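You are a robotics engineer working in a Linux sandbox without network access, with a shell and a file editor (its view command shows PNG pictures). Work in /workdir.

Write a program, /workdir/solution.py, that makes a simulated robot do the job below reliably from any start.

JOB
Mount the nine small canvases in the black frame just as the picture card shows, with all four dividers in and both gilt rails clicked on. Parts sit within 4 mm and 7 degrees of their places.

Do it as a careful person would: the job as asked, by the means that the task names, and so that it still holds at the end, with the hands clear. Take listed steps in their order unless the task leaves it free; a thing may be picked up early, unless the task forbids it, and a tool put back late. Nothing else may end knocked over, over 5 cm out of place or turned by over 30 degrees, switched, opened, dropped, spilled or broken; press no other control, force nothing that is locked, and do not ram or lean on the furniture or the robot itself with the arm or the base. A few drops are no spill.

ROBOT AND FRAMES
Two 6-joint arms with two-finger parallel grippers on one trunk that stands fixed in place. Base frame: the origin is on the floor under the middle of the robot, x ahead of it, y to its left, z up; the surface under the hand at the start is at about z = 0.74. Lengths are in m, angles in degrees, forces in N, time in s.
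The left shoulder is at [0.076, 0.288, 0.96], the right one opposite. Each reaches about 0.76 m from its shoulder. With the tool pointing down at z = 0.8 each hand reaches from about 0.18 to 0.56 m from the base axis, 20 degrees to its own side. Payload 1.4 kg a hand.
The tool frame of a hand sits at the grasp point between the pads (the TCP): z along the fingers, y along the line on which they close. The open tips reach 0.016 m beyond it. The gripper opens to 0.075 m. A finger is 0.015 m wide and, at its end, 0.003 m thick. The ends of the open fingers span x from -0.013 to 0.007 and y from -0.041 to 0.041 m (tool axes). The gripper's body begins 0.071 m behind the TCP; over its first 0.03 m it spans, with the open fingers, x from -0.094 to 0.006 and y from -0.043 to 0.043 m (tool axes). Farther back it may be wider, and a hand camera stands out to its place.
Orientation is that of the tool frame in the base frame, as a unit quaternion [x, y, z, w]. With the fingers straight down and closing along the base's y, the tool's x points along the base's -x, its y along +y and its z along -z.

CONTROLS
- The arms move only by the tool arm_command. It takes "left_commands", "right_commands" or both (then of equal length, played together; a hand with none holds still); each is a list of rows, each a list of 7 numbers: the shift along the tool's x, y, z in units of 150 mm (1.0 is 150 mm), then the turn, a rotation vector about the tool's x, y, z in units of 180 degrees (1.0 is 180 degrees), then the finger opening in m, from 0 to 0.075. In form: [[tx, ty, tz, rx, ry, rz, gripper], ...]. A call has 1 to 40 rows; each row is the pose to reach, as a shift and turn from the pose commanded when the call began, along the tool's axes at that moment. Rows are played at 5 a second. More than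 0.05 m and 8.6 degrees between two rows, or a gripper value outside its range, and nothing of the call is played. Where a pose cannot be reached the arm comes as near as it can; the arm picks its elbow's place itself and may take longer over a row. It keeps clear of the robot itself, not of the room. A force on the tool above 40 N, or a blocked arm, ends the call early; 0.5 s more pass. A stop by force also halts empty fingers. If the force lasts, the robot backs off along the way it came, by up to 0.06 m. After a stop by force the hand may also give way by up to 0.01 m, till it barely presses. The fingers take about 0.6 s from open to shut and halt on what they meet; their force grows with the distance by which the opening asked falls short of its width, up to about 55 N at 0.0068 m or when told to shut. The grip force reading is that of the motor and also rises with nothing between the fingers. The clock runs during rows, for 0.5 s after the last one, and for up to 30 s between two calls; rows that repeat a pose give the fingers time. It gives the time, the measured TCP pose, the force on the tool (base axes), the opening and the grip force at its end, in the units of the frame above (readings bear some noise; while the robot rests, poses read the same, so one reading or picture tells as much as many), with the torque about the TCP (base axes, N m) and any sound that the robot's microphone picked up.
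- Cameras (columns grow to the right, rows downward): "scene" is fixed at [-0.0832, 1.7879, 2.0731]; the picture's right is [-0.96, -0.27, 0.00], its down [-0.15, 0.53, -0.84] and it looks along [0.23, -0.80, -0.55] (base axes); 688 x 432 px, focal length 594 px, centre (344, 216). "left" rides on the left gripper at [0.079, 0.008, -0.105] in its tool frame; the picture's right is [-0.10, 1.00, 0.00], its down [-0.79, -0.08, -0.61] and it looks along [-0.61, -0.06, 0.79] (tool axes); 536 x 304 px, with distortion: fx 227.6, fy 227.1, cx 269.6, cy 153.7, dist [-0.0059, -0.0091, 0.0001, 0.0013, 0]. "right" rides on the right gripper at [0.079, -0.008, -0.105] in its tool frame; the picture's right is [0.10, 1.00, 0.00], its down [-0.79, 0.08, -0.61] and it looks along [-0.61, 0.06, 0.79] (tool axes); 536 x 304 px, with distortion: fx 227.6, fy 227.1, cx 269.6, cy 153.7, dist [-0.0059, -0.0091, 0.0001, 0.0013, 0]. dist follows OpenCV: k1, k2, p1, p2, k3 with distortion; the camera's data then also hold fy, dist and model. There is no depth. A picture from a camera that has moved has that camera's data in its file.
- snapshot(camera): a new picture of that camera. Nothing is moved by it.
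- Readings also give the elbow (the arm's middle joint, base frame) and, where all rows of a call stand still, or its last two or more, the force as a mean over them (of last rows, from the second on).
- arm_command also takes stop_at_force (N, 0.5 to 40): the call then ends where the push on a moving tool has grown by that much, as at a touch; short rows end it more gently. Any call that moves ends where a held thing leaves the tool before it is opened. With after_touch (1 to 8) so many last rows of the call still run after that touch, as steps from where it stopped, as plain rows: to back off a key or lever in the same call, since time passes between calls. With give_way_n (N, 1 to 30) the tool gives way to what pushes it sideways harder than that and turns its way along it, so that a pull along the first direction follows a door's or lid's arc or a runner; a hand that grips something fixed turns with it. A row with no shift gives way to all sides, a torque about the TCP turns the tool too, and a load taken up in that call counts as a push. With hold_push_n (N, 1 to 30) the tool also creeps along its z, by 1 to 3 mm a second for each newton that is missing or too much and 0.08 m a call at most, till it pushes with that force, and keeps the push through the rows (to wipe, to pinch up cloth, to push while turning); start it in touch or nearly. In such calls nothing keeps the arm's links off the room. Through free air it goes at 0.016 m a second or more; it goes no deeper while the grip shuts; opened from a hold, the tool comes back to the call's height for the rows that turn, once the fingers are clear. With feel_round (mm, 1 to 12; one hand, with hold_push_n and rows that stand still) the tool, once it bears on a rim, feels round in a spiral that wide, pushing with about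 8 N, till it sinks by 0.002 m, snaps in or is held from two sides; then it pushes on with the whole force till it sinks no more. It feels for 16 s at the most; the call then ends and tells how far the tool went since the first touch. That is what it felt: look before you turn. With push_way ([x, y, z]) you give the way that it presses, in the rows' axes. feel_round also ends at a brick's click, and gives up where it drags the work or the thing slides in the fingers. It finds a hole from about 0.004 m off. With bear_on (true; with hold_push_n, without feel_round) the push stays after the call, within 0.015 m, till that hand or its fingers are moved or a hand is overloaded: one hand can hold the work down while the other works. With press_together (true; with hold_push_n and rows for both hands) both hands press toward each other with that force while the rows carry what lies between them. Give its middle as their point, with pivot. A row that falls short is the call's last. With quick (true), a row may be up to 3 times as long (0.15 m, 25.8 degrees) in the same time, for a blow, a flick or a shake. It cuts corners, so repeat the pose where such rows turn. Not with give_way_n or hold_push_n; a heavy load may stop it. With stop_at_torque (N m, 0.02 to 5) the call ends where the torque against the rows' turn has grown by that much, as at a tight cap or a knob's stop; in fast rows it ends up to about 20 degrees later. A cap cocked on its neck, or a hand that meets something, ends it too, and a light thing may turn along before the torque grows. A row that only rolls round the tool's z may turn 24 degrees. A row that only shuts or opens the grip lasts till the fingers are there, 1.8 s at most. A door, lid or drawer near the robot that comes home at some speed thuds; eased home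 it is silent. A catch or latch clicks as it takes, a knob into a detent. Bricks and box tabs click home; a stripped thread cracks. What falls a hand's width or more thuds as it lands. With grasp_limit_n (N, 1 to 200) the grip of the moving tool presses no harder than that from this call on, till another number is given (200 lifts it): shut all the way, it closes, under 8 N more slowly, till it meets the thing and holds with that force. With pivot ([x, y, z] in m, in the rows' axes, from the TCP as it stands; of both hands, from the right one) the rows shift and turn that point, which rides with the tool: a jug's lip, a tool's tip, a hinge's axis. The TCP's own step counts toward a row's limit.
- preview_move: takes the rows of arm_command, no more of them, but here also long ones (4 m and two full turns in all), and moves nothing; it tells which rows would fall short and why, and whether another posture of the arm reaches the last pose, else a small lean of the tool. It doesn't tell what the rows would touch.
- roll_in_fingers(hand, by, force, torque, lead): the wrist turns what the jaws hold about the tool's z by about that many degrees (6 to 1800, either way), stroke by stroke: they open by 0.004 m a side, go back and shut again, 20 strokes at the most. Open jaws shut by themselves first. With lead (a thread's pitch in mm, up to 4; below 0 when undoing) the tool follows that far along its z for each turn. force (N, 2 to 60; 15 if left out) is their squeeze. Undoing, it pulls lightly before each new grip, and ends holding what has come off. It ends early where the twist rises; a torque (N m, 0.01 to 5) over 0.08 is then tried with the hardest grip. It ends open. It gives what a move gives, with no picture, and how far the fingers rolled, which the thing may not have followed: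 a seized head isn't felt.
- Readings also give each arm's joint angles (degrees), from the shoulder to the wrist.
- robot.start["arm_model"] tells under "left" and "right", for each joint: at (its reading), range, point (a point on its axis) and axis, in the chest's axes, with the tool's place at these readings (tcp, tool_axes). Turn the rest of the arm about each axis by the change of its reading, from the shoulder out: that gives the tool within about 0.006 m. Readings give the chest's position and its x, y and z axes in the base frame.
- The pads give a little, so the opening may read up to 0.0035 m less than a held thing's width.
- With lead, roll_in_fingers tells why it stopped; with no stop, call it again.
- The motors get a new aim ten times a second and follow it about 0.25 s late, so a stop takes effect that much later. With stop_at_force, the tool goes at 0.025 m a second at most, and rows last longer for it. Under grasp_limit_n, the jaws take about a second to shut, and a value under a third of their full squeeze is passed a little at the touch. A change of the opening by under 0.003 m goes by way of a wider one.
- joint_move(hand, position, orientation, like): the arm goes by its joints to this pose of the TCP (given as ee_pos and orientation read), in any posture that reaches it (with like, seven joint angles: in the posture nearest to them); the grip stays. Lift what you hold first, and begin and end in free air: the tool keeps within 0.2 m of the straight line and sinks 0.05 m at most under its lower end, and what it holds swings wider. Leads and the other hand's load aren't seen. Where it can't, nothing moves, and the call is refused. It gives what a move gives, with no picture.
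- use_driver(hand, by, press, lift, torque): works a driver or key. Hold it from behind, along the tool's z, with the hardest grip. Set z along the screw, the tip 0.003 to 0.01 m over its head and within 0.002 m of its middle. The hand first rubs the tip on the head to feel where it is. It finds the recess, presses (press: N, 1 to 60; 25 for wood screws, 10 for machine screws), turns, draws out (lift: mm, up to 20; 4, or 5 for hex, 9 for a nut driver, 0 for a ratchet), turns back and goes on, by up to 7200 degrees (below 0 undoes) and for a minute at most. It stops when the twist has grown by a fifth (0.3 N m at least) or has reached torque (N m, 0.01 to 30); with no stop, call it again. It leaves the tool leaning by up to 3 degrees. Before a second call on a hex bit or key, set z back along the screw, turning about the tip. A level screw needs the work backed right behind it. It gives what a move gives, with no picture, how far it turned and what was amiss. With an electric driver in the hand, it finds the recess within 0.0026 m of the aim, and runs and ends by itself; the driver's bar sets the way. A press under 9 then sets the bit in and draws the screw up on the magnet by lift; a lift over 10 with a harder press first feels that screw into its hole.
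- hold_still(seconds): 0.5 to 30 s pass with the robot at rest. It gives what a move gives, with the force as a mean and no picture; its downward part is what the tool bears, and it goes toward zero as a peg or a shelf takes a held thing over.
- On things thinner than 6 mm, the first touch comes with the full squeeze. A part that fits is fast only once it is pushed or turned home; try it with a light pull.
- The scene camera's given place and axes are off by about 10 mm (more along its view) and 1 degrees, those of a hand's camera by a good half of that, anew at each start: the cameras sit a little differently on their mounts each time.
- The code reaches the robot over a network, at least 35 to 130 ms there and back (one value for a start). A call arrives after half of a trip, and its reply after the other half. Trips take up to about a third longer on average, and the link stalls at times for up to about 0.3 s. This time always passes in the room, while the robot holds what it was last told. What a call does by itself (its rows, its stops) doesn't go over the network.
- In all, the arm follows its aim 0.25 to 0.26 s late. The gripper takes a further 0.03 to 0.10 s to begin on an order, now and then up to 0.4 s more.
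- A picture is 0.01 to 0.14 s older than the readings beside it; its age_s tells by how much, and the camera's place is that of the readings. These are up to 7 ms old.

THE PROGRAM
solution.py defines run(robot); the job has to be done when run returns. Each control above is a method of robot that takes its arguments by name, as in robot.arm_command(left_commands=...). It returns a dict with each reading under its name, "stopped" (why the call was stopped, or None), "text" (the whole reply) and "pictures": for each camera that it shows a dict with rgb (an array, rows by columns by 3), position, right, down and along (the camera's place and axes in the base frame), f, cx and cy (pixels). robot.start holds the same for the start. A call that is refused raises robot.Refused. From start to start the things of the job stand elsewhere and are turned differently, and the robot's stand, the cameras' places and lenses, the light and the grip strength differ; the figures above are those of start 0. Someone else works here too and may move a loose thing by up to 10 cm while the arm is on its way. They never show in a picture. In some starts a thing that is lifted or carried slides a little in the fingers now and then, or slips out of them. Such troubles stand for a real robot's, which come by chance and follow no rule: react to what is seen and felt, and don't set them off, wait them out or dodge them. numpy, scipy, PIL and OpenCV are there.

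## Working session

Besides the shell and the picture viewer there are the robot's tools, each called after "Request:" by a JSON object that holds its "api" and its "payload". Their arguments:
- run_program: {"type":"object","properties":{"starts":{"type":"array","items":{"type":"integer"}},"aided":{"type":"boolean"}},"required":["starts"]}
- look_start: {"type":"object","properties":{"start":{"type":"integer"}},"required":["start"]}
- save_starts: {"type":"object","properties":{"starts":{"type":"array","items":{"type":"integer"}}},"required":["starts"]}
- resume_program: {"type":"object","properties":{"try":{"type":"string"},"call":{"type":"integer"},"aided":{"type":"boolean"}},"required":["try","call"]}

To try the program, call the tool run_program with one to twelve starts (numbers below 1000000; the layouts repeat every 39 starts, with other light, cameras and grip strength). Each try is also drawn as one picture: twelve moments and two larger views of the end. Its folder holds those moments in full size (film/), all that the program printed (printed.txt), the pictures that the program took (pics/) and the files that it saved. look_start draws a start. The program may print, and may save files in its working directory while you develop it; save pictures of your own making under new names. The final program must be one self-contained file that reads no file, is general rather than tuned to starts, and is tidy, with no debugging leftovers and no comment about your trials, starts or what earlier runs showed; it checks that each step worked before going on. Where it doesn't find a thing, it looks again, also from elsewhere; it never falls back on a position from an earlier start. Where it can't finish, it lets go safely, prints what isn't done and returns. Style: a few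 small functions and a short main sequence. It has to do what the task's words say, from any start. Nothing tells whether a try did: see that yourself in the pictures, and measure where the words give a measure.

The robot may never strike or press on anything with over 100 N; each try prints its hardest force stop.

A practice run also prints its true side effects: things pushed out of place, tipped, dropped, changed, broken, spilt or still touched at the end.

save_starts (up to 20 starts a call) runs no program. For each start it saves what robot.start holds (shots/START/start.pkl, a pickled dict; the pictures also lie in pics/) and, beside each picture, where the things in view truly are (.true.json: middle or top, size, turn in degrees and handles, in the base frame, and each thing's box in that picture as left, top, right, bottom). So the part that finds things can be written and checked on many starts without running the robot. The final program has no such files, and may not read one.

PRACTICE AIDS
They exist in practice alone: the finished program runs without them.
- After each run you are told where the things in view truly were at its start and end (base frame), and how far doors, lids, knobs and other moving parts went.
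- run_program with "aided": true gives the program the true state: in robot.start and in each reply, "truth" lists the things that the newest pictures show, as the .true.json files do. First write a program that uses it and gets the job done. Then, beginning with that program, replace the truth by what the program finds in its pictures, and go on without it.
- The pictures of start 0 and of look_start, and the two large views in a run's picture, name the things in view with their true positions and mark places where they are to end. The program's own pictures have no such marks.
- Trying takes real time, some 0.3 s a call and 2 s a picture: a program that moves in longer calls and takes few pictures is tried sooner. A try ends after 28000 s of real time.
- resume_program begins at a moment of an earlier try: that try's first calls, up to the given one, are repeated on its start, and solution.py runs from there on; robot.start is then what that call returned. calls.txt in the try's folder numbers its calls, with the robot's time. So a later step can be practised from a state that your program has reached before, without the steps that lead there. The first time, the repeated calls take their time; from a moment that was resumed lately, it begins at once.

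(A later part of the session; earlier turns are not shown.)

```bash
cd /workdir && cat src/10_base.py src/20_shapes.py src/30_view.py
```

```text
"""Mounts nine canvases, four dividers and two gilt rails in the black frame.

The hand cameras find every part by fitting a box model to its edges. Each part is lined up
with its place by sight while it is held, set down, and looked at again before the next one.
"""
import collections
import contextlib
import itertools
import re

import cv2
import numpy as np
from scipy.optimize import least_squares, linear_sum_assignment
from scipy.spatial.transform import Rotation

BENCH = 0.74


class Trouble(Exception):
    """A step did not work."""


class Lost(Exception):
    """Something is not found, however it is looked for."""


# ---------------------------------------------------------------- poses (4 x 4, metres, degrees)

def pose(rotation=np.eye(3), at=(0, 0, 0)):
    result = np.eye(4)
    result[:3, :3], result[:3, 3] = rotation, at
    return result


def shift(x, y, z):
    return pose(at=(x, y, z))


def turn(x, y, z):
    return pose(cv2.Rodrigues(np.radians([float(x), y, z]))[0])


def flat(x, y, z, yaw):
    return shift(x, y, z) @ turn(0, 0, yaw)


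def inverse(T):
    return pose(T[:3, :3].T, -T[:3, :3].T @ T[:3, 3])


def apply(T, points):
    return points @ T[:3, :3].T + T[:3, 3]


def carried(poses, points):
    """The points as each one of a stack of poses carries them."""
    return np.einsum('...ij,kj->...ki', poses[..., :3, :3], points) + poses[..., None, :3, 3]


def to_vector(T):
    return np.r_[T[:3, 3], Rotation.from_matrix(T[:3, :3]).as_rotvec(degrees=True)]


def from_vector(v):
    return shift(*v[:3]) @ turn(*v[3:])


def yaw_of(T):
    return np.degrees(np.arctan2(-T[0, 1], T[1, 1]))


def tilt_of(T):
    return np.degrees(np.arccos(np.clip(T[2, 2], -1, 1)))


def levelled(T, z):
    return flat(T[0, 3], T[1, 3], z, yaw_of(T))


def distance(A, B):
    return np.linalg.norm(A[:2, 3] - B[:2, 3])


def unit(v):
    return v / (np.linalg.norm(v, axis=-1, keepdims=True) + 1e-12)


def hand_at(x, y, z, yaw=0.0, lean=0.0):
    """The fingers point down and lean forward, the camera is behind them; yaw 0 faces ahead."""
    return flat(x, y, z, yaw) @ turn(0, 180 - lean, 0)


# ---------------------------------------------------------------- arm kinematics

SHOULDER_OUT, UPPER_ARM, FOREARM, WRIST = 0.02, 0.264, (0.245, 0.06), 0.074
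TCP_FROM_WRIST = (0.044, 0.0, 0.1663)
LIMITS = np.array([[-120, 120], [-80, 112], [20, 170], [-82, 83], [-80, 80], [-112, 112]])


def forward(base, q):
    """The TCP's pose at the joint angles q: swing, shoulder, elbow, pitch, side, roll."""
    return (flat(*base, q[0]) @ shift(SHOULDER_OUT, 0, 0) @ turn(0, q[1], 0)
            @ shift(0, 0, UPPER_ARM) @ turn(0, q[2] - 90, 0) @ shift(FOREARM[0], 0, FOREARM[1])
            @ turn(0, q[3] - 90, 0) @ shift(0, 0, -WRIST) @ turn(q[4], 0, 0) @ turn(0, 0, q[5])
            @ turn(0, 180, 0) @ shift(*TCP_FROM_WRIST))


def joints(base, T):
    """The joint angles for a pose or a stack of poses; the elbow reads -90 beyond reach."""
    x_axis, z_axis = T[..., :3, 0], T[..., :3, 2]
    wrist = T[..., :3, 3] - T[..., :3, :3] @ TCP_FROM_WRIST - base
    swing = np.arctan2(wrist[..., 1], wrist[..., 0])
    c, s = np.cos(swing), np.sin(swing)
    side = np.arcsin(np.clip(c * z_axis[..., 1] - s * z_axis[..., 0], -1, 1))
    lean = np.arctan2(c * z_axis[..., 0] + s * z_axis[..., 1], -z_axis[..., 2])
    ahead = np.stack([c * np.cos(lean), s * np.cos(lean), np.sin(lean)], -1)
    roll = np.arctan2(-np.sum(x_axis * np.cross(ahead, z_axis), -1), -np.sum(x_axis * ahead, -1))
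    out = np.hypot(wrist[..., 0], wrist[..., 1]) - SHOULDER_OUT - WRIST * np.sin(lean)
    up = wrist[..., 2] + WRIST * np.cos(lean)
    length = np.hypot(*FOREARM)
    cosine = (out ** 2 + up ** 2 - UPPER_ARM ** 2 - length ** 2) / (2 * UPPER_ARM * length)
    bend = np.arccos(np.clip(cosine, -1, 1))
    shoulder = np.arctan2(out, up) - np.arctan2(length * np.sin(bend),
                                                UPPER_ARM + length * np.cos(bend))
    elbow = np.where(cosine > 1, -np.pi / 2, bend + np.arctan2(FOREARM[1], FOREARM[0]))
    pitch = np.pi - lean - shoulder - elbow
    return np.degrees(np.stack([swing, shoulder, elbow, pitch, side, roll], -1))


def margin(base, T, offsets):
    """Degrees that are left to the nearest joint limit; below zero out of reach."""
    q = joints(base, T) - offsets
    return np.minimum(q - LIMITS[:, 0], LIMITS[:, 1] - q).min(-1)


def room_to_trunk(T):
    """Roughly how far a hand is from the robot's own body."""
    points = carried(T, np.array([(0.051, 0, -0.064), (-0.022, 0, -0.037), (-0.03, 0, -0.164)]))
    x, y, z = np.moveaxis(points, -1, 0)
    beside = np.hypot(np.maximum(np.abs(y) - 0.466, 0), np.maximum(np.abs(z - 0.865) - 0.088, 0))
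    room = np.hypot(np.maximum(x - 0.281, 0), beside) + 0.3 * np.minimum(x - 0.281, 0)
    return (room + [0.047, 0.018, 0.013]).min(-1)


def room_to_card(card, points, taper=50):
    """Roughly how far a set of points is from the leaning picture card. A small taper keeps
    them off the space beside it too."""
    x, y, z = np.moveaxis(apply(inverse(card), points), -1, 0)
    before = 0.5 * z - 0.866 * (y + 0.08)
    return np.maximum(before + taper * np.maximum(np.abs(x - 0.056) - 0.225, 0), z - 0.27).min(-1)


# ---------------------------------------------------------------- the things, as boxes

class Shape:
    """A body of boxes (x0, x1, y0, y1, z0, z1 in mm, colour), with points along its edges.
    Loose boxes hide what is behind them but give no edges."""

    def __init__(self, name, boxes, step=0.002, ground=(130, 132, 135), loose=()):
        self.name, self.ground = name, np.array(ground, float)
        self.boxes = np.array([np.sort(np.reshape(b[:6], (3, 2))).T for b in [*boxes, *loose]]) / 1000
        self.colours = np.array([b[6] for b in [*boxes, *loose]], float)
        self.half = self.boxes[:, 1, :2].max(0)
        self.height = self.boxes[:, 1, 2].max()
        points, axes = [], []
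        for (low, high), axis, u, v in itertools.product(self.boxes[:len(boxes)], range(3), (0, 1), (0, 1)):
            count = int((high - low)[axis] / step + 0.5)
            points += [low + np.roll([(k + 0.5) / count, u, v], axis) * (high - low)
                       for k in range(count)]
            axes += [axis] * count
        points, axes, eye = np.array(points), np.array(axes), np.eye(3)
        filled = 0
        for u, v in itertools.product((-2e-5, 2e-5), repeat=2):
            near = (points + u * eye[(axes + 1) % 3] + v * eye[(axes + 2) % 3])[:, None]
            filled += ((near > self.boxes[:, 0]) & (near < self.boxes[:, 1])).all(2).any(1)
        self.points, self.tangents = points[filled % 2 == 1], eye[axes[filled % 2 == 1]]

    def boxes_at(self, T):
        """The boxes of the body where it lies square at a pose."""
        return [(*np.ravel(1000 * apply(T, box).T), colour) for box, colour in zip(self.boxes, self.colours)]

    def hit(self, origin, rays):
        """Where each ray first meets the body (as a multiple of the ray) and the colour there."""
        slopes = (1 / np.where(np.abs(rays) < 1e-9, 1e-9, rays)).astype(np.float32)[:, None]
        boxes = (self.boxes - origin).astype(np.float32)
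        first, second = boxes[:, 0] * slopes, boxes[:, 1] * slopes
        entries = np.minimum(first, second)
        enter, leave = entries.max(2), np.maximum(first, second).min(2)
        reach = np.where((enter <= leave) & (enter > 0), enter, np.inf)
        rows, box = np.arange(len(rays)), reach.argmin(1)
        colour = self.colours[box]
        shade = np.where(colour.max(1) < 70, 0.25, 0.55)
        light = np.where(entries[rows, box].argmax(1) == 2, 1, shade)
        return reach[rows, box], colour * light[:, None]


BLACK, BACKING, SHADE = (50, 50, 54), (90, 90, 94), (85, 85, 85)
GREY, WHITE, GOLD = (145, 145, 150), (205, 203, 192), (190, 155, 45)


def between_notches(end, width):
    return (-end, -33 - width / 2), (-33 + width / 2, 33 - width / 2), (33 + width / 2, end)


def frame_boxes():
    boxes = [(-92.5, 92.5, -92.5, 92.5, 0, 6, BACKING), (-35.3, 35.3, -118.3, -103.8, 16, 16.3, GOLD)]
    for s in (1, -1):
        boxes += [(-122, 122, s * 99.5, s * 122, 0, 16, BLACK),
                  (s * 105.5, s * 122, -99.5, 99.5, 0, 16, BLACK),
                  (-105.5, 105.5, s * 92.5, s * 99.5, 0, 6, BLACK),
                  (s * 92.5, s * 105.5, -92.5, 92.5, 0, 11, BLACK)]
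        boxes += [(a, b, s * 92.5, s * 99.5, 6, 16, BLACK) for a, b in between_notches(105.5, 15)]
        boxes += [(s * 92.5, s * 105.5, a, b, 11, 16, BLACK) for a, b in between_notches(92.5, 15)]
    return boxes


def canvas(name, colour, *strokes):
    """A canvas with its motif: strokes of (colour, width or 0 to fill, x, y, ...) in mm."""
    shape = Shape(name + ' canvas', [(-25, 25, -25, 25, 0, 22, colour)])
    motif = np.full((200, 200, 3), colour, np.uint8)
    for paint, width, *corners in strokes:
        corners = np.int32(4 * np.reshape(corners, (-1, 2)))
        if width:
            cv2.polylines(motif, [np.r_[corners, corners[-1:]]], False, paint, int(4 * width))
        else:
            cv2.fillPoly(motif, [corners], paint)
    shape.motif = cv2.GaussianBlur(cv2.resize(np.float32(motif), (25, 25), interpolation=cv2.INTER_AREA),
                                   (0, 0), 0.6)
    return shape


FRAME = Shape('frame', frame_boxes(), 0.004)
SHORT = Shape('grey divider', [(-6.8, 6.8, -98, 98, 0, 5, GREY)]
              + [(-6.8, 6.8, a, b, 5, 10, GREY) for a, b in between_notches(98, 16.4)], ground=SHADE)
LONG = Shape('white divider', [(-6.9, 6.9, -104, 104, 5, 10, WHITE)]
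             + [(-6.9, 6.9, a, b, 0, 5, WHITE) for a, b in between_notches(91.5, 16)], ground=(115,) * 3)
RAIL = Shape('gilt rail', [(-8.7, 8.7, -100, 100, 0, 14, GOLD)])
BARS = (SHORT, LONG, RAIL)

SNOW, DARK, PURPLE, TEAL = (240, 235, 225), (70, 35, 20), (95, 50, 146), (15, 152, 153)
YELLOW, ORANGE, GREEN, RED = (232, 190, 45), (235, 110, 45), (54, 152, 38), (208, 43, 34)
CANVASES = (
    canvas('moon', PURPLE, (SNOW, 23, 18, 16.5), (PURPLE, 20, 24.5, 13), (SNOW, 4, 40, 9),
           (SNOW, 4, 43.5, 24), (SNOW, 0, 18, 50, 23.5, 43, 29, 50)),
    canvas('cloud', (224, 122, 160), (SNOW, 13, 11, 21, 39, 21), (SNOW, 21, 25, 16.5),
           (YELLOW, 78, 28.5, 82)),
    canvas('bird', (245, 130, 37), (DARK, 2.2, 4, 8.5, 10, 9, 13.5, 14, 17, 9, 23, 8.5),
           (DARK, 2.2, 24, 16, 30, 16.5, 33.5, 21.5, 37, 16.5, 43, 16),
           ((120, 35, 30), 0, 19, 50, 24.5, 44, 30.5, 50)),
    canvas('mountain', (27, 86, 172), (SNOW, 0, 6, 0, 42.5, 0, 34.5, 13, 27, 4.5, 18, 15),
           (TEAL, 15, 0, 50, 50, 50)),
    canvas('sun', YELLOW, (ORANGE, 25, 26.5, 39.5), (ORANGE, 2, 26.5, 7, 26.5, 22),
           (ORANGE, 2, 11, 12, 18, 24.5), (ORANGE, 2, 42, 12, 35, 24.5), (ORANGE, 2, 2, 25, 12, 31),
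           (ORANGE, 2, 50, 26, 41, 31), (GREEN, 0, 0, 46, 29, 39, 50, 41.5, 50, 50, 0, 50)),
    canvas('barn', RED, (SNOW, 0, 15, 28, 34, 28, 34, 50, 15, 50), (RED, 1.5, 15, 28, 34, 51),
           (RED, 1.5, 34, 28, 15, 51)),
    canvas('lake', TEAL, (SNOW, 0, 23.5, 5.5, 23.5, 30, 39, 30),
           (DARK, 0, 10.5, 31.5, 40.5, 31.5, 35, 40.5, 16.5, 40.5)),
    canvas('tree', GREEN, (DARK, 5, 25, 35, 25, 44), ((20, 70, 30), 0, 25, 3.5, 12, 35, 38.5, 35)),
    canvas('field', (126, 78, 41),
           *(((215, 165, 90), 1.8, 25 + 4.8 * k, 0, 25 + 14.2 * k, 50) for k in np.arange(-2.5, 3))))


# ---------------------------------------------------------------- pictures

FINGER_OUTLINE = np.array([(-50.2, 2.3, -35.9), (-7.3, -0.2, 12.4), (4.9, 0.5, 15.9), (6.4, 2.6, 14),
                           (6.1, 7.6, -12.4), (6.4, 23, -50.2), (11.7, 19.8, -60.9)]) / 1000
FINGER_ROOT = np.array([(6, 0, -60), (-60, 0, -60), (6, 0, 15)]) / 1000


def sample(image, pixels):
    flat_pixels = pixels.astype(np.float32).reshape(len(pixels), -1, 2)
    values = cv2.remap(image, flat_pixels, None, cv2.INTER_LINEAR, borderMode=cv2.BORDER_REPLICATE)
    return values.reshape(pixels.shape[:-1] + image.shape[2:])


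def balanced(rgb):
    """The picture without its colour cast."""
    pixels = cv2.blur(rgb, (5, 5))[:220:4, ::4].reshape(-1, 3) + 1
    level = pixels.mean(1)
    grey = (np.ptp(pixels, axis=1) < 0.35 * level) & (level > 40) & (level < 200)
    return rgb / np.median(pixels[grey] / level[grey, None], 0).astype(np.float32) if grey.any() else rgb


def find_edges(image, pixels, normals, contrast, search):
    """The offset along each normal to the best step of the given colour, and its strength."""
    steps = np.arange(-search - 1.5, search + 1.6, 0.5)
    line = pixels[:, None] + steps[None, :, None] * normals[:, None]
    along = normals[:, None, ::-1] * [1, -1]
    profile = np.mean([sample(image, line + a * along) for a in (-1.5, 0, 1.5)], 0)
    profile = np.einsum('nsc,nc->ns', profile, unit(contrast))
    slope, steps = profile[:, 4:] - profile[:, :-4], steps[3:-3]
    before, here, after = slope[:, :-2], slope[:, 1:-1], slope[:, 2:]
    strength = np.where((here >= before) & (here > after), np.maximum(here, 0), 0)
    best = (np.sqrt(strength) * np.exp(-0.5 * (steps / search) ** 2)).argmax(1)
    a, b, c, strength = (v[np.arange(len(best)), best] for v in (before, here, after, strength))
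    return steps[best] + 0.25 * (a - c) / np.minimum(a - 2 * b + c, -1e-6) * (strength > 0), strength


class View:
    """A hand camera's picture, with the camera's pose in the base frame."""

    def __init__(self, picture, hand, mount, gap):
        self.picture, self.hand, self.camera, self.gap = picture, hand, hand @ mount, gap
        self.rgb = balanced(picture['rgb'].astype(np.float32))
        self.sharp, self.soft = (cv2.GaussianBlur(self.rgb, (0, 0), s) for s in (0.7, 1.3))
        hidden = np.zeros(self.rgb.shape[:2], np.uint8)
        hidden[228:, 60:-60] = 1
        for side in (1, -1):
            finger = (np.r_[FINGER_OUTLINE, FINGER_ROOT] + [0, gap / 2, 0]) * [1, side, 1]
            cv2.fillConvexPoly(hidden, cv2.convexHull(np.int32(self.pixels(apply(hand, finger)))), 1)
        self.clear = 1 - cv2.dilate(hidden, np.ones((9, 9), np.uint8))
        self.clear[:3], self.clear[-3:], self.clear[:, :3], self.clear[:, -3:] = 0, 0, 0, 0

    def project(self, points):
        """Pixels of points in the camera's own frame; those behind it land far outside."""
        lens = self.picture
        k1, k2, p1, p2 = lens['dist'][:4]
        ahead = points[..., 2] > 0.02
        x, y = (np.where(ahead, points[..., k] / np.maximum(points[..., 2], 0.02), 9) for k in (0, 1))
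        r2 = np.minimum(x * x + y * y, 3)
        k = 1 + k1 * r2 + k2 * r2 * r2
        return np.stack([(x * k + 2 * p1 * x * y + p2 * (r2 + 2 * x * x)) * lens['f'] + lens['cx'],
                         (y * k + 2 * p2 * x * y + p1 * (r2 + 2 * y * y)) * lens['fy'] + lens['cy']], -1)

    def pixels(self, points):
        return self.project(apply(inverse(self.camera), points))

    def shows(self, pixels):
        return sample(self.clear, pixels) > 0

    def flattened(self, image, plane, cells, pitch):
        """The image as it lies on a plane, seen from above, and where that is in view."""
        steps = (np.arange(cells) - (cells - 1) / 2) * pitch
        x, y = np.meshgrid(steps, -steps)
        pixels = self.pixels(apply(plane, np.stack([x, y, 0 * x], -1)))
        return sample(image, pixels), self.shows(pixels)

    def on_plane(self, pixels, z):
        """The points at height z that are seen at these pixels."""
        lens = self.picture
        matrix = np.array([[lens['f'], 0, lens['cx']], [0, lens['fy'], lens['cy']], [0, 0, 1]])
        rays = cv2.undistortPoints(np.reshape(pixels, (-1, 1, 2)).astype(float), matrix,
                                   np.array(lens['dist'], float))[:, 0]
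        rays = np.c_[rays, np.ones(len(rays))] @ self.camera[:3, :3].T
        return self.camera[:3, 3] + rays * (z - self.camera[2, 3]) / np.minimum(rays[:, 2:], -1e-3)

    def cast(self, scene, rays):
        """Depth and colour that the bodies of a scene, (shape, pose), give along camera rays."""
        depth, colour = np.full(len(rays), np.inf), np.tile(scene[0][0].ground, (len(rays), 1))
        for shape, T in scene:
            camera = inverse(T) @ self.camera
            reach, surface = shape.hit(camera[:3, 3], rays @ camera[:3, :3].T)
            nearer = reach < depth
            depth[nearer], colour[nearer] = reach[nearer], surface[nearer]
        return depth, colour

    def edges(self, shape, T, others):
        """The edge points that should show: points, their normals in the picture, the step."""
        scene, local = [(shape, T), *others], inverse(self.camera) @ T
        points = apply(local, shape.points)
        keep = np.flatnonzero(self.shows(self.project(points)))
        keep = keep[self.cast(scene, points[keep])[0] > 0.998]
        points = points[keep]
        along = unit(self.project(points + 1e-4 * shape.tangents[keep] @ local[:3, :3].T)
                     - self.project(points))
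        normals = along[:, ::-1] * [1, -1]
        pixel = np.c_[normals, np.zeros(len(keep))] / self.picture['f']
        rays = np.concatenate([points / points[:, 2:] + s * pixel for s in (-2, -0.3, 0.3, 2)])
        a, b, c, d = self.cast(scene, rays)[1].reshape(4, -1, 3)
        step = np.linalg.norm(c - b, axis=1)
        clean = (step > 20) & (np.linalg.norm([a - b, d - c], axis=2).max(0) < 0.35 * step)
        return shape.points[keep[clean]], normals[clean], (c - b)[clean]

    def fit(self, shape, guess, spread, others=(), searches=(12, 8, 5, 3, 2)):
        """Moves a shape onto its edges in the picture. The spread (m, degrees, own axes) tells
        how far the guess may be off. Gives the pose and the share of edge points that agree."""
        T, swell = guess, 0.0
        prior = np.diag(np.r_[spread[:3], np.radians(spread[3:]), 0.05 if shape in BARS else 1e-5] ** -2.0)
        for search in searches:
            points, normals, contrast = self.edges(shape, T, others)
            if len(points) < 12:
                return T, 0.0
            pixels = self.pixels(apply(T, points))
            offsets, strength = find_edges(self.sharp if search < 8 else self.soft,
                                           pixels, normals, contrast, search)
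            found, trust = pixels + offsets[:, None] * normals, np.minimum(strength / 25, 1) ** 2
            for round_ in range(5):
                local = inverse(self.camera) @ T
                seen = apply(local, points * [1 + swell, 1, 1])
                error = np.sum((found - self.project(seen)) * normals, 1)
                pull = np.c_[normals, -np.sum(normals * seen[:, :2], 1) / seen[:, 2]]
                pull = self.picture['f'] * pull / seen[:, 2:] @ local[:3, :3]
                jacobian = np.c_[pull, np.cross(points, pull), pull[:, 0] * points[:, 0]]
                scale = max(search / (2 + round_), 0.5)
                weighted = jacobian.T * trust / (1 + (error / scale) ** 2) ** 2 / scale ** 2
                back = to_vector(inverse(T) @ guess)
                step = np.linalg.solve(weighted @ jacobian + prior, weighted @ error
                                       + prior @ np.r_[back[:3], np.radians(back[3:]), -swell])
                T, swell = T @ from_vector(np.r_[step[:3], np.degrees(step[3:6])]), swell + step[6]
        return T, float(np.mean(trust * (np.abs(error) < 1)))

    def slide(self, shape, T, reach, play, others=()):
        """Slides a bar along itself to where its ends and notches show best; gives how well."""
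        offsets, scores = np.arange(-reach, reach + 1e-6, 0.0007), []
        marks = shape.points[(shape.tangents[:, 0] == 1) & (np.abs(shape.points[:, 0]) < 0.0045)
                             & (shape.points[:, 2] > 0.004)]
        scene, back = [(shape, T), *others], inverse(self.camera)
        for line in marks.reshape(-1, np.sum((marks[:, 1:] == marks[0, 1:]).all(1)), 3):
            middle = apply(back @ T, line.mean(0))
            along = (back @ T)[:3, 1] * 0.0004
            depth, colour = self.cast(scene, np.array([middle, middle - along, middle + along]))
            if depth[0] < 0.997 or np.linalg.norm(colour[2] - colour[1]) < 20:
                continue
            pixels = self.pixels(apply(T, line + offsets[:, None, None] * [0, 1, 0]))
            across = unit(pixels[-1] - pixels[0])
            before, after = (sample(self.sharp, pixels + s * across) for s in (-1, 1))
            step = (after - before) @ unit(colour[2] - colour[1]) / ((after + before).mean(2) + 40)
            scores.append(np.where(self.shows(pixels).all(1), np.tanh(np.median(step, 1) / 0.2), 0.15))
        scores = np.array(scores or [0 * offsets])
        total = (cv2.dilate(scores, np.ones((1, 2 * int(play / 0.0007) + 1))) * 0.9 + scores * 0.1).mean(0)
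        best = np.argmax(total - 0.05 * (offsets / reach) ** 2)
        return T @ shift(0, offsets[best], 0), total[best]
```

```bash
cd /workdir && cat src/35_find.py src/40_arm.py
```

```text
# ---------------------------------------------------------------- finding things

Sighting = collections.namedtuple('Sighting', 'quality shape pose eye')


def peaks(score, apart, least, most):
    """The highest local maxima as (score, row, column)."""
    rows, columns = np.nonzero((score >= cv2.dilate(score, np.ones(apart, np.uint8))) & (score > least))
    found = []
    for value, row, column in sorted(zip(score[rows, columns], rows, columns), reverse=True):
        if all(abs(row - r) > apart[0] / 2 or abs(column - c) > apart[1] / 2 for _, r, c in found):
            found.append((value, row, column))
            if len(found) == most:
                break
    return found


def on_map(plane, cells, pitch, row, column):
    return plane @ shift((column - (cells - 1) / 2) * pitch, ((cells - 1) / 2 - row) * pitch, 0)


def sweep(view, feature, plane, reach, pitch, yaws, rate, apart):
    """Turns a top view through the yaws and gives the poses that are rated best, best first."""
    cells = int(2 * reach / pitch)
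    top, shown = view.flattened(feature, plane, cells, pitch)
    top, found = np.where(shown, top, np.nan).astype(np.float32), []
    for yaw in yaws:
        matrix = cv2.getRotationMatrix2D(((cells - 1) / 2,) * 2, -float(yaw), 1)
        score = rate(cv2.warpAffine(top, matrix, (cells, cells), borderValue=np.nan))
        found += [(value, on_map(plane @ turn(0, 0, yaw), cells, pitch, row, column))
                  for value, row, column in peaks(score, apart, 0.4, 8)]
    return [T for _, T in sorted(found, key=lambda item: -item[0])]


def find_frame(view, body, around, slack):
    """The frame's pose and how well it fits; slack is how far the camera's pose may be off."""
    def rate(top):
        total = 0
        for axis, side in itertools.product((0, 1), (1, -1)):
            step = np.roll(top, 2 * side, axis) - np.roll(top, -2 * side, axis)
            step = np.nan_to_num(np.clip(step / 0.5, 0, 1), nan=0.2)
            step = cv2.blur(cv2.dilate(step, np.ones((5, 1) if axis == 0 else (1, 5))),
                            (56, 1) if axis == 0 else (1, 56))
            total = total + np.roll(step, 30 * side, axis) / 4
        return total

    tried, best = [], (None, 0.0)
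    for T in sweep(view, np.log(view.soft.max(2) + 15), flat(*around[:2], BENCH + 0.012, 0), 0.4, 0.004,
                   range(0, 90, 4), rate, (15, 15)):
        if len(tried) < 4 and best[1] < 0.6 and all(distance(T, other) > 0.03 for other in tried):
            tried.append(T)
            spread = slack * np.array([0.03, 0.03, 0.03, 8, 8, 8])
            T, _ = view.fit(body, levelled(T, BENCH), spread, searches=(20, 20, 14, 14, 10, 6, 4))
            for yaw in (0, 90, 180, 270):
                turned, quality = view.fit(body, T @ turn(0, 0, yaw), spread, searches=(4, 3, 2))
                if quality > best[1] and shows_plate(view, turned):
                    best = turned, quality
    return best


def shows_plate(view, frame):
    """Whether the title plate is where this pose of the frame has it."""
    line = np.linspace((-0.03, -0.111, 0.016), (0.03, -0.111, 0.016), 12)
    plate, beside = (view.pixels(apply(frame, line + (x, 0, 0))) for x in (0, 0.07))
    tint = [sample(view.soft, pixels) @ [0.5, 0.5, -1] for pixels in (plate, beside)]
    return np.mean((tint[0] > tint[1] + 15) & view.shows(plate)) > 0.4


def support(view, T):
    """The height that a divider lies at: its wooden rest shows beside it."""
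    line = np.linspace((0, -0.045, 0), (0, 0.045, 0), 12)
    colours = np.array([sample(view.soft, view.pixels(apply(levelled(T, BENCH + 0.004), line + (x, 0, 0))))
                        for x in (-0.022, 0.022)])
    wood = (colours[..., 0] - colours[..., 2] > 0.2 * colours[..., 0] + 3).mean(1)
    return BENCH + 0.012 * (wood.max() > 0.6)


def fit_bar(view, shape, guess, reach, others=()):
    """Fits a bar across, then along itself; gives its pose and the share of edges that agree."""
    T, _ = view.fit(shape, guess, (0.01, 0.001, 0.0005, 0.3, 0.3, 4), others, (12, 8, 5, 3))
    T, _ = view.slide(shape, T, reach, 0.0015 if shape is SHORT else 0.0035, others)
    return view.fit(shape, T, (0.003, 0.003, 0.002, 0.3, 0.3, 1), others, (4, 3, 2))


def rate_bar(view, shape, T, sides):
    """A quality from a bar's sides, its ends and notches, and its colour."""
    ends = view.slide(shape, T, 0.003, 0.0015)[1]
    line = view.pixels(apply(T, np.linspace((0, -0.094, shape.height), (0, 0.094, shape.height), 30)))
    colours, shown = sample(view.sharp, line), view.shows(line)
    tinted = colours @ [0.5, 0.5, -1] > 0.17 * colours.max(1)
    golden = tinted & (np.abs(colours[:, 1] / (colours[:, 0] + 1) - 0.88) < 0.2)
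    right = shown & (golden if shape is RAIL else ~tinted)
    if shape is LONG:
        around, in_view = view.flattened(view.soft.min(2), T, 24, 0.01)
        right &= colours.min(1) > min(1.2 * np.percentile(around[in_view | ~in_view.any()], 60),
                                      0.9 * around.max())
    if right.sum() < max(15, 0.85 * shown.sum()) or ends < 0.33:
        return 0.0
    return sides * (0.5 + 0.5 * right.mean()) * min(0.6 + 0.6 * ends, 1)


def find_bars(view, shapes, around, reach, heights):
    """Sightings of the dividers or of the rails near a point. Heights gives what else than the
    bench or the rest a bar may lie on."""
    red, green, blue = view.sharp.transpose(2, 0, 1)
    if RAIL in shapes:
        feature, beside = (2 * green - red - blue) / (view.sharp.mean(2) + 30) * 1.5, 10
    else:
        feature, beside = np.log(view.sharp.min(2) + 15), 6

    def rate(top):
        middle = np.minimum(np.roll(top, 1, 1), np.roll(top, -1, 1))
        ridge = middle - np.maximum(np.roll(top, beside, 1), np.roll(top, -beside, 1))
        return cv2.blur(np.nan_to_num(np.clip(ridge / 0.2, 0, 1), nan=0.1), (3, 96))

    tried, found, eye = [], [], view.camera[:3, 3]
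    for T in sweep(view, feature, flat(*around[:2], BENCH + 0.018, 0), reach + 0.1, 0.002,
                   range(0, 180, 3), rate, (61, 11)):
        if len(tried) < 8 and not any((abs(inverse(other) @ T)[:2, 3] < (0.02, 0.15)).all() for other in tried):
            tried.append(T)
            for z, shape in itertools.product((BENCH if RAIL in shapes else support(view, T), *heights(T)), shapes):
                guess = sighted(eye, T, z + shape.height) @ shift(0, 0, -shape.height)
                fitted, sides = fit_bar(view, shape, guess, 0.06)
                found.append(Sighting(rate_bar(view, shape, fitted, sides), shape, fitted, eye))
    return found


def sighted(eye, T, z):
    """The level pose at height z on the line of sight to T."""
    return flat(*(eye + (T[:3, 3] - eye) * (z - eye[2]) / (T[2, 3] - eye[2])), yaw_of(T))


def match_motif(view, shape, top, slack, scale=1.0):
    """How well a canvas's motif shows on a plane near its origin, and where."""
    cells, pitch = 23 + 2 * slack, 0.002 * scale
    patch, shown = view.flattened(view.sharp, top, 2 * cells, pitch / 2)
    patch, shown = cv2.resize(patch, (cells, cells), interpolation=cv2.INTER_AREA), shown[::2, ::2]
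    motif = shape.motif[1:-1, 1:-1]
    score = (cv2.matchTemplate(patch, motif, cv2.TM_CCOEFF_NORMED)
             - 4 * (1 - cv2.matchTemplate(patch, motif, cv2.TM_CCORR_NORMED)))
    score -= 3 * (1 - cv2.matchTemplate(np.float32(shown), np.ones((23, 23), np.float32), cv2.TM_CCORR) / 529)
    row, column = np.unravel_index(score.argmax(), score.shape)
    return score[row, column], on_map(top, len(score), pitch, row, column)


def find_canvas(view, shape, around, reach, heights):
    """Sightings of a canvas near a point; a patch that only has its colour and size is a weak one."""
    plane, cells = flat(*around[:2], BENCH + 0.017, 0), int(2 * reach / 0.005) + 10
    top, shown = view.flattened(view.soft, plane, cells, 0.005)
    tint, wanted = top - top.mean(2, keepdims=True), shape.colours[0] - shape.colours[0].mean()
    alike = (unit(tint) @ unit(wanted) > 0.93) & (np.ptp(top, axis=2) > 0.25 * top.max(2) + 5) & shown
    share = cv2.blur(np.float32(alike), (10, 10)) - 0.5 * cv2.blur(np.float32(alike), (22, 22))
    found, eye = [], view.camera[:3, 3]
    for likeness, row, column in peaks(share, (11, 11), 0.3, 4):
        patch = on_map(plane, cells, 0.005, row, column)
        found.append(Sighting(0.4 * likeness, shape, levelled(patch, BENCH), eye))
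        for z in (BENCH, *heights(patch)):
            T = sighted(eye, patch, z + 0.017) @ shift(0, 0, 0.005)
            score, T = max((match_motif(view, shape, T @ turn(0, 0, yaw), 9) for yaw in range(0, 360, 8)),
                           key=lambda match: match[0])
            if score > 0.25:
                T, edges = view.fit(shape, T @ shift(0, 0, -0.022), (0.005, 0.005, 0.002, 0.5, 0.5, 8),
                                    searches=(5, 3, 2))
                motif = match_motif(view, shape, T @ shift(0, 0, 0.022), 1)[0]
                found.append(Sighting(min(edges + 0.2, motif) * (0.9 + 0.1 * edges), shape, T, eye))
    return found


CARD_SCALE = 1.065
CELLS = [(0.066 * column, -0.066 * row) for row in (-1, 0, 1) for column in (-1, 0, 1)]


def on_card(card):
    """The plane of the card's drawing, from the pose of the point under its middle."""
    return card @ shift(0, 0, 0.138) @ turn(60, 0, 0)


def find_card(views):
    """Where the card's drawing stands: coloured tiles, white dividers, gold rails, black frame."""
    marks = [[(x + d, y + d) for x, y in CELLS for d in (-0.017, 0.017)],
             [(x, y) for x in (-0.08, 0, 0.08) for y in (-0.033, 0.033)] + [(-0.13, 0), (0, -0.133)],
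             [(x, y) for x in (-0.107, 0.107) for y in (-0.085, 0, 0.085)] + [(0, -0.111)],
             [(x, y) for x in (-0.1, -0.06, 0.06, 0.1) for y in (-0.111, 0.111)]]
    marks = [apply(on_card(pose()), CARD_SCALE * np.c_[m, np.zeros(len(m))]) for m in marks]
    maps = []
    for view in views:
        top, level = view.soft.max(2), np.median(view.soft.max(2)[view.clear > 0])
        vivid = np.ptp(view.soft, axis=2) > 0.35 * top + 5
        kinds = (vivid, ~vivid & (top > level), vivid & (view.soft @ [-1, 2, -1] > 0.2 * top), top < 0.55 * level)
        maps.append([cv2.blur(np.float32(kind) - 0.5, (5, 5)) * view.clear for kind in kinds])

    def best(xs, ys, yaws):
        spots = np.array([(x, y, BENCH) for x in xs for y in ys])
        scores = [sum(sample(image, view.pixels(spots[:, None] + apply(turn(0, 0, yaw), points))).sum(1)
                      for view, images in zip(views, maps) for image, points in zip(images, marks))
                  for yaw in yaws]
        k, spot = np.unravel_index(np.argmax(scores), np.shape(scores))
        return *spots[spot, :2], yaws[k]

    x, y, yaw = best(np.arange(0.55, 1.0, 0.018), np.arange(-0.35, 0.45, 0.015), np.arange(-120, -59, 10))
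    steps = np.arange(-4, 5)
    x, y, yaw = best(x + 0.005 * steps, y + 0.004 * steps, yaw + 2.5 * steps)
    return flat(x, y, BENCH, yaw)


def read_card(views, card):
    """The canvases in the order of the cells, or None where the card is not read surely."""
    scores = np.array([[max(match_motif(view, shape, on_card(card) @ shift(CARD_SCALE * x, CARD_SCALE * y, 0),
                                        10, 1.1)[0] for view in views)
                        for shape in CANVASES] for x, y in CELLS])
    cells, shapes = linear_sum_assignment(scores, maximize=True)
    say('card', scores[cells, shapes], np.sort(scores, 1)[:, -2])  # DEV
    rivals = scores[cells, shapes][:, None] + scores[cells, shapes] - scores[:, shapes] - scores[:, shapes].T
    sure = (scores[cells, shapes] > 0.5).sum() >= 8 and rivals[~np.eye(9, dtype=bool)].min() > 0.15
    return [CANVASES[k] for k in shapes] if sure else None


def find_bench_edge(views):
    """How far ahead the grey bench begins."""
    grey, seen = 0, 0
    for view in views:
        top, shown = view.flattened(view.soft, flat(0.3, 0, BENCH, -90), 120, 0.005)
        level = np.median(view.soft.max(2)[view.clear > 0])
        grey = grey + (shown & (np.ptp(top, axis=2) < 0.25 * top.max(2)) & (top.max(2) > 0.5 * min(level, 150))).sum(1)
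        seen = seen + shown.sum(1)
    return 0.6 - 0.005 * (np.argmax(np.cumsum(grey - 0.3 * seen)) + 1)


# ---------------------------------------------------------------- one arm

OPEN, TIP = 0.075, 0.016
STIFFNESS = np.array([80, 80, 80, 40, 10, 10])
TRIM_STEP = np.repeat([0.004, 1.5], 3)
HULL = np.array([(x, side * y, z) for side in (1, -1) for x, y, z in (
    (0, 0.03, 0.016), (-0.045, 0.045, -0.03), (-0.094, 0.05, -0.068), (0.006, 0.05, -0.06),
    (0.111, 0.015, -0.105), (-0.075, 0.03, -0.2), (-0.015, 0.03, -0.2))])


def stirred(rows, radii):
    """The rows with small level circles laid over them, which free the joints from friction."""
    phases = 2 * np.pi * np.arange(len(rows)) / 3
    return [shift(*(T[:3, 3] + (radius * np.cos(phase), radius * np.sin(phase), 0)))
            @ turn(0, 0, 150 * radius * np.cos(0.75 * phase)) @ pose(T[:3, :3])
            for T, radius, phase in zip(rows, radii, phases)]


def facing(point, yaw, lean, away, angle):
    """The hand whose camera sees a point from that far, at an angle to the fingers' line."""
    hand, a = hand_at(0, 0, 0, yaw, lean), np.radians(angle)
    seen = np.array([0.079 - away * np.sin(a), 0, -0.105 + away * np.cos(a)])
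    return shift(*(point - apply(hand, seen))) @ hand


LOOKS = np.array([facing(np.zeros(3), *choice) for choice in itertools.product(
    range(0, 360, 15), (-10, 0, 12, 24, 36), (0.19, 0.23, 0.27, 0.32, 0.38, 0.45), (14, 21, 28))])


class Arm:
    """Moves one hand in true coordinates: the motors' readings corrected by joint offsets."""

    def __init__(self, robot, name, side, sounds):
        self.robot, self.name, self.side, self.sounds = robot, name, side, sounds
        self.base = self.read_base = np.array([0.06, 0.3 * side, 0.96])
        self.offsets, self.opening, self.trim = np.zeros(6), OPEN, pose()
        self.card, self.load = flat(2, 0, BENCH, -90), np.zeros((0, 3))
        self.note(robot.start)
        self.first = self.aim = self.reading
        lens = robot.start['pictures'][name]
        axes = Rotation.from_matrix(np.c_[lens['right'], lens['down'], lens['along']]).as_matrix()
        self.mount = inverse(self.reading) @ pose(axes, lens['position'])

    def note(self, reply):
        self.reply, self.gap = reply, reply[self.name + '_finger_gap']
        self.reading = pose(Rotation.from_quat(reply[self.name + '_orientation']).as_matrix(),
                            reply[self.name + '_ee_pos'])
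        self.listen(reply)

    def listen(self, reply):
        self.sounds += re.findall('snap|pop', str(reply.get('heard')))

    def corrected(self, T):
        return forward(self.base, joints(self.read_base, T) + self.offsets)

    def as_read(self, T):
        return forward(self.read_base, joints(self.base, T) - self.offsets)

    @property
    def hand(self):
        return self.corrected(self.reading)

    @property
    def goal(self):
        return self.corrected(inverse(self.trim) @ self.aim)

    def reaches(self, T):
        return margin(self.base, T, self.offsets)

    def rooms(self, T, taper=50):
        """How far the hand and its load are from the robot's body and from the card."""
        points = carried(T, np.r_[HULL, self.load])
        body = np.minimum(room_to_trunk(T), points[..., len(HULL):, 0].min(-1, initial=1) - 0.18)
        return np.array([body, room_to_card(self.card, points, taper) - 0.005])

    def around(self, radius, swing, z, yaw, lean):
        """A pose round the shoulder; angles count outward, to the arm's own side."""
        x, y, _ = apply(flat(*self.base, swing * self.side), np.array([radius, 0, 0]))
        return hand_at(x, y, z, yaw * self.side, lean)

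    def within(self, T, spare=8, room=0.01):
        """The pose, drawn in until the arm reaches it, and kept off the robot and the card."""
        for _ in range(80):
            out, (at_body, at_card) = (T[:3, 3] - self.base) * [1, 1, 0], self.rooms(T, 2.5) < (room, 0.01)
            if at_body or at_card:
                T = shift(0.003 * at_body, 0, 0.002 * at_card) @ shift(*-0.003 * at_card * self.card[:3, 1]) @ T
            elif self.reaches(T) < spare:
                T = shift(*(unit(out) * 0.005 * np.sign(0.3 - np.linalg.norm(out)) - (0, 0, 0.002 * (T[2, 3] > 0.9)))) @ T
            else:
                break
        return T

    def vantage(self, points, rate=lambda eyes: 0):
        """A pose from which the points show clear of the fingers; rate weighs the camera's place."""
        hands = shift(*points.mean(0)) @ LOOKS
        cameras = hands @ self.mount
        seen = np.einsum('nji,nkj->nki', cameras[:, :3, :3], points - cameras[:, None, :3, 3])
        across, down = np.abs(seen[..., 0]) / seen[..., 2], seen[..., 1] / seen[..., 2]
        hidden = (across > 1.05) | (down < -0.6) | (down > np.clip(across - 0.2, -0.07, 0.3))
        eyes = cameras[:, :3, 3] - points.mean(0)
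        hidden |= points[:, 0] + (cameras[:, None, 0, 3] - points[:, 0]) * 0.12 / eyes[:, 2:] < 0.16
        cost = (8 * hidden.mean(1) + 10 * np.linalg.norm(eyes, axis=1) + rate(eyes)
                + np.abs(joints(self.base, hands)[:, 5] - joints(self.base, self.goal)[5]) / 300)
        free = (self.reaches(hands) > 8) & (self.rooms(hands, 2.5).min(0) > 0.01) & (hands[:, 2, 3] > BENCH + 0.07)
        return self.within(hands[np.argmin(cost + 100 * ~free - np.minimum(self.reaches(hands), 0))])

    def look(self):
        reply = self.robot.snapshot(camera=self.name)
        self.listen(reply)
        return View(reply['pictures'][self.name], self.hand, self.mount, self.gap)

    def play(self, poses):
        """Plays true poses, one a row; steps that are too long for a row are split."""
        if self.reaches(np.array(poses)).min() < min(self.reaches(self.goal), 0) - 3:
            raise Trouble(f'the {self.name} arm does not reach there')
        aims = [self.aim]
        for T in poses:
            step = to_vector(inverse(aims[-1]) @ self.trim @ self.as_read(T))
            count = int(max(np.linalg.norm(step[:3]) / 0.048, np.linalg.norm(step[3:]) / 8.2)) + 1
            aims += [aims[-1] @ from_vector(step * (k + 1) / count) for k in range(count)]
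        for first in range(1, len(aims), 40):
            part = aims[first:first + 40]
            rows = [[*(to_vector(inverse(self.aim) @ T) / np.repeat([0.15, 180], 3)), self.opening]
                    for T in part]
            self.note(self.robot.arm_command(**{self.name + '_commands': rows}))
            self.aim = part[-1]
            if self.reply['stopped']:
                self.aim, self.trim = self.reading, pose()
                raise Trouble(f"the {self.name} arm was stopped: {self.reply['stopped']}")

    def polar(self, T):
        x, y, z = T[:3, 3] - self.base
        swing = np.degrees(np.arctan2(y, x))
        upright = turn(0, 0, -swing) @ T @ turn(0, 180, 0)
        return np.r_[np.hypot(x, y), swing, z,
                     Rotation.from_matrix(upright[:3, :3]).as_euler('ZYX', degrees=True)]

    def path(self, start, end, step):
        """Rows from one pose to another, swinging round the shoulder."""
        a, b = self.polar(start), self.polar(end)
        length = np.linalg.norm([b[0] - a[0], np.radians(b[1] - a[1]) * max(a[0], b[0]), b[2] - a[2]])
        angle = np.linalg.norm(np.abs(b[3:] - a[3:] + [b[1] - a[1], 0, 0])) + abs(b[1] - a[1]) / 4
        return [flat(*self.base, swing) @ flat(r, 0, z, yaw) @ turn(0, lean, 0) @ turn(side, 0, 0)
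                @ turn(0, 180, 0) for r, swing, z, yaw, lean, side
                in np.linspace(a, b, int(max(length / step, angle / 7)) + 2)[1:]]

    def move(self, T, step=0.012):
        self.play(self.path(self.goal, T, step) + [T])

    def travel(self, T):
        """Goes to a pose by a way that is high enough and within reach."""
        self.trim = pose()
        rows, ends = [self.goal], np.array([self.goal, T])
        way = rows + self.path(self.goal, T, 0.025)
        spare, room = min(8, *self.reaches(ends)) - 0.01, min(0.01, *self.rooms(ends)[0]) - 1e-4
        for k, row in enumerate(way):
            rise = np.clip(BENCH + 0.095 - row[2, 3], 0, 0.01 * min(k, len(way) - 1 - k))
            rows += self.path(rows[-1], self.within(shift(0, 0, rise) @ row, spare, room), 0.035)
        self.play(rows[2:] + self.path(rows[-1], T, 0.015))

    def settle(self, T, tolerance):
        """Comes to rest on a pose; what the readings still show as missing is made up for."""
        rows, about = self.path(self.goal, T, 0.008), shift(*T[:3, 3])
        for radius, count in ((0.007, 15), (0.006, 12), (0.006, 12), (0.006, 12)):
            self.play(rows + stirred([T] * count, np.linspace(radius, 0, count)) + [T])
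            miss = to_vector(inverse(about) @ self.hand @ inverse(T) @ about)
            say('      settle', mm(from_vector(miss)))  # DEV
            if np.hypot(*miss[:2]) < tolerance and abs(miss[2]) < 0.0015 and abs(miss[5]) < 600 * tolerance:
                break
            rows, step = [], np.clip(-0.7 * miss, -TRIM_STEP, TRIM_STEP)
            self.trim = about @ from_vector(step) @ inverse(about) @ self.trim

    def pressed(self, T):
        """The shift of the aim for each newton that the soft arm is to press straight down."""
        q = joints(self.base, T)
        jacobian = np.array([forward(self.base, q + np.degrees(e))[:3, 3] - T[:3, 3]
                             for e in 1e-4 * np.eye(6)]).T / 1e-4
        return -(jacobian / STIFFNESS) @ jacobian[2]

    def fingers(self, opening):
        self.opening = float(np.clip(opening, 0, OPEN))
        self.play([self.goal] * 4)

    def find_mount(self, views):
        """Finds where the camera truly sits from the outline of the open fingers."""
        shares = [(k, (j + 0.5) / n) for k, n in enumerate((14, 3, 2, 14, 12, 6)) for j in range(n)]
        points = np.array([FINGER_OUTLINE[k] * (1 - s) + FINGER_OUTLINE[k + 1] * s for k, s in shares])
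        along = unit(np.array([FINGER_OUTLINE[k + 1] - FINGER_OUTLINE[k] for k, _ in shares]))
        points = points + [0, self.gap / 2, 0]
        points, along = np.r_[points, points * [1, -1, 1]], np.r_[along, along * [-1, 1, -1]]

        def pixels(offset, points=points):
            return views[0].project(apply(inverse(self.mount), points - offset))

        image = np.mean([view.sharp for view in views], 0)
        normals = unit(pixels(0, points + 1e-4 * along) - pixels(0))[:, ::-1] * [1, -1]
        brightness = np.log(cv2.GaussianBlur(image.mean(2), (0, 0), 1.1) + 10)
        grid = np.array(list(itertools.product(np.arange(-0.018, 0.019, 0.0015), repeat=3)))
        tried = pixels(grid[:, None])
        steps = sample(brightness, tried + 2 * normals) - sample(brightness, tried - 2 * normals)
        offset = grid[np.clip(steps, -0.6, 0.6).mean(1).argmax()]
        for search in (4, 2, 2):
            found, strength = find_edges(image, pixels(offset), normals, np.ones_like(points), search)
            found, trust = pixels(offset) + found[:, None] * normals, np.minimum(strength / 40, 1)
            offset = least_squares(lambda o: trust * np.sum((found - pixels(o)) * normals, 1),
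                                   offset, loss='cauchy', f_scale=0.5, x_scale=0.001).x
        self.mount = self.rough_mount = shift(*offset) @ self.mount

    def calibrate(self, sightings, frame):
        """Solves joint offsets, base and camera mount from (reading, frame in the camera) pairs;
        gives the frame's pose and the misfit. The hand's first reading anchors the base."""
        spread = np.array([0.6, 1, 1, 3, 2, 4, 1, 1, 90] + [0.0005] * 3 + [0.4] * 3 + [0.003] * 3)
        angles = [joints(self.read_base, reading) for reading, _ in sightings]
        first = joints(self.read_base, self.first)

        def errors(scaled):
            x = scaled * spread
            self.offsets = x[:6]
            self.base = self.first[:3, 3] - forward(np.zeros(3), first + x[:6])[:3, 3] + x[15:]
            self.mount = shift(0, 0, TIP) @ from_vector(x[9:15]) @ shift(0, 0, -TIP) @ self.rough_mount
            misses = [to_vector(inverse(forward(self.base, q + x[:6])) @ frame @ flat(x[6], x[7], 0, x[8])
                                @ inverse(self.mount @ seen)) for q, (_, seen) in zip(angles, sightings)]
            return np.r_[np.ravel(misses / np.repeat([0.001, 0.25], 3)), scaled]

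        best = least_squares(errors, np.zeros(len(spread)), loss='soft_l1').x
        misfit, x = np.sqrt(np.mean(errors(best)[:-len(spread)] ** 2)), best * spread
        return frame @ flat(x[6], x[7], 0, x[8]), misfit
```

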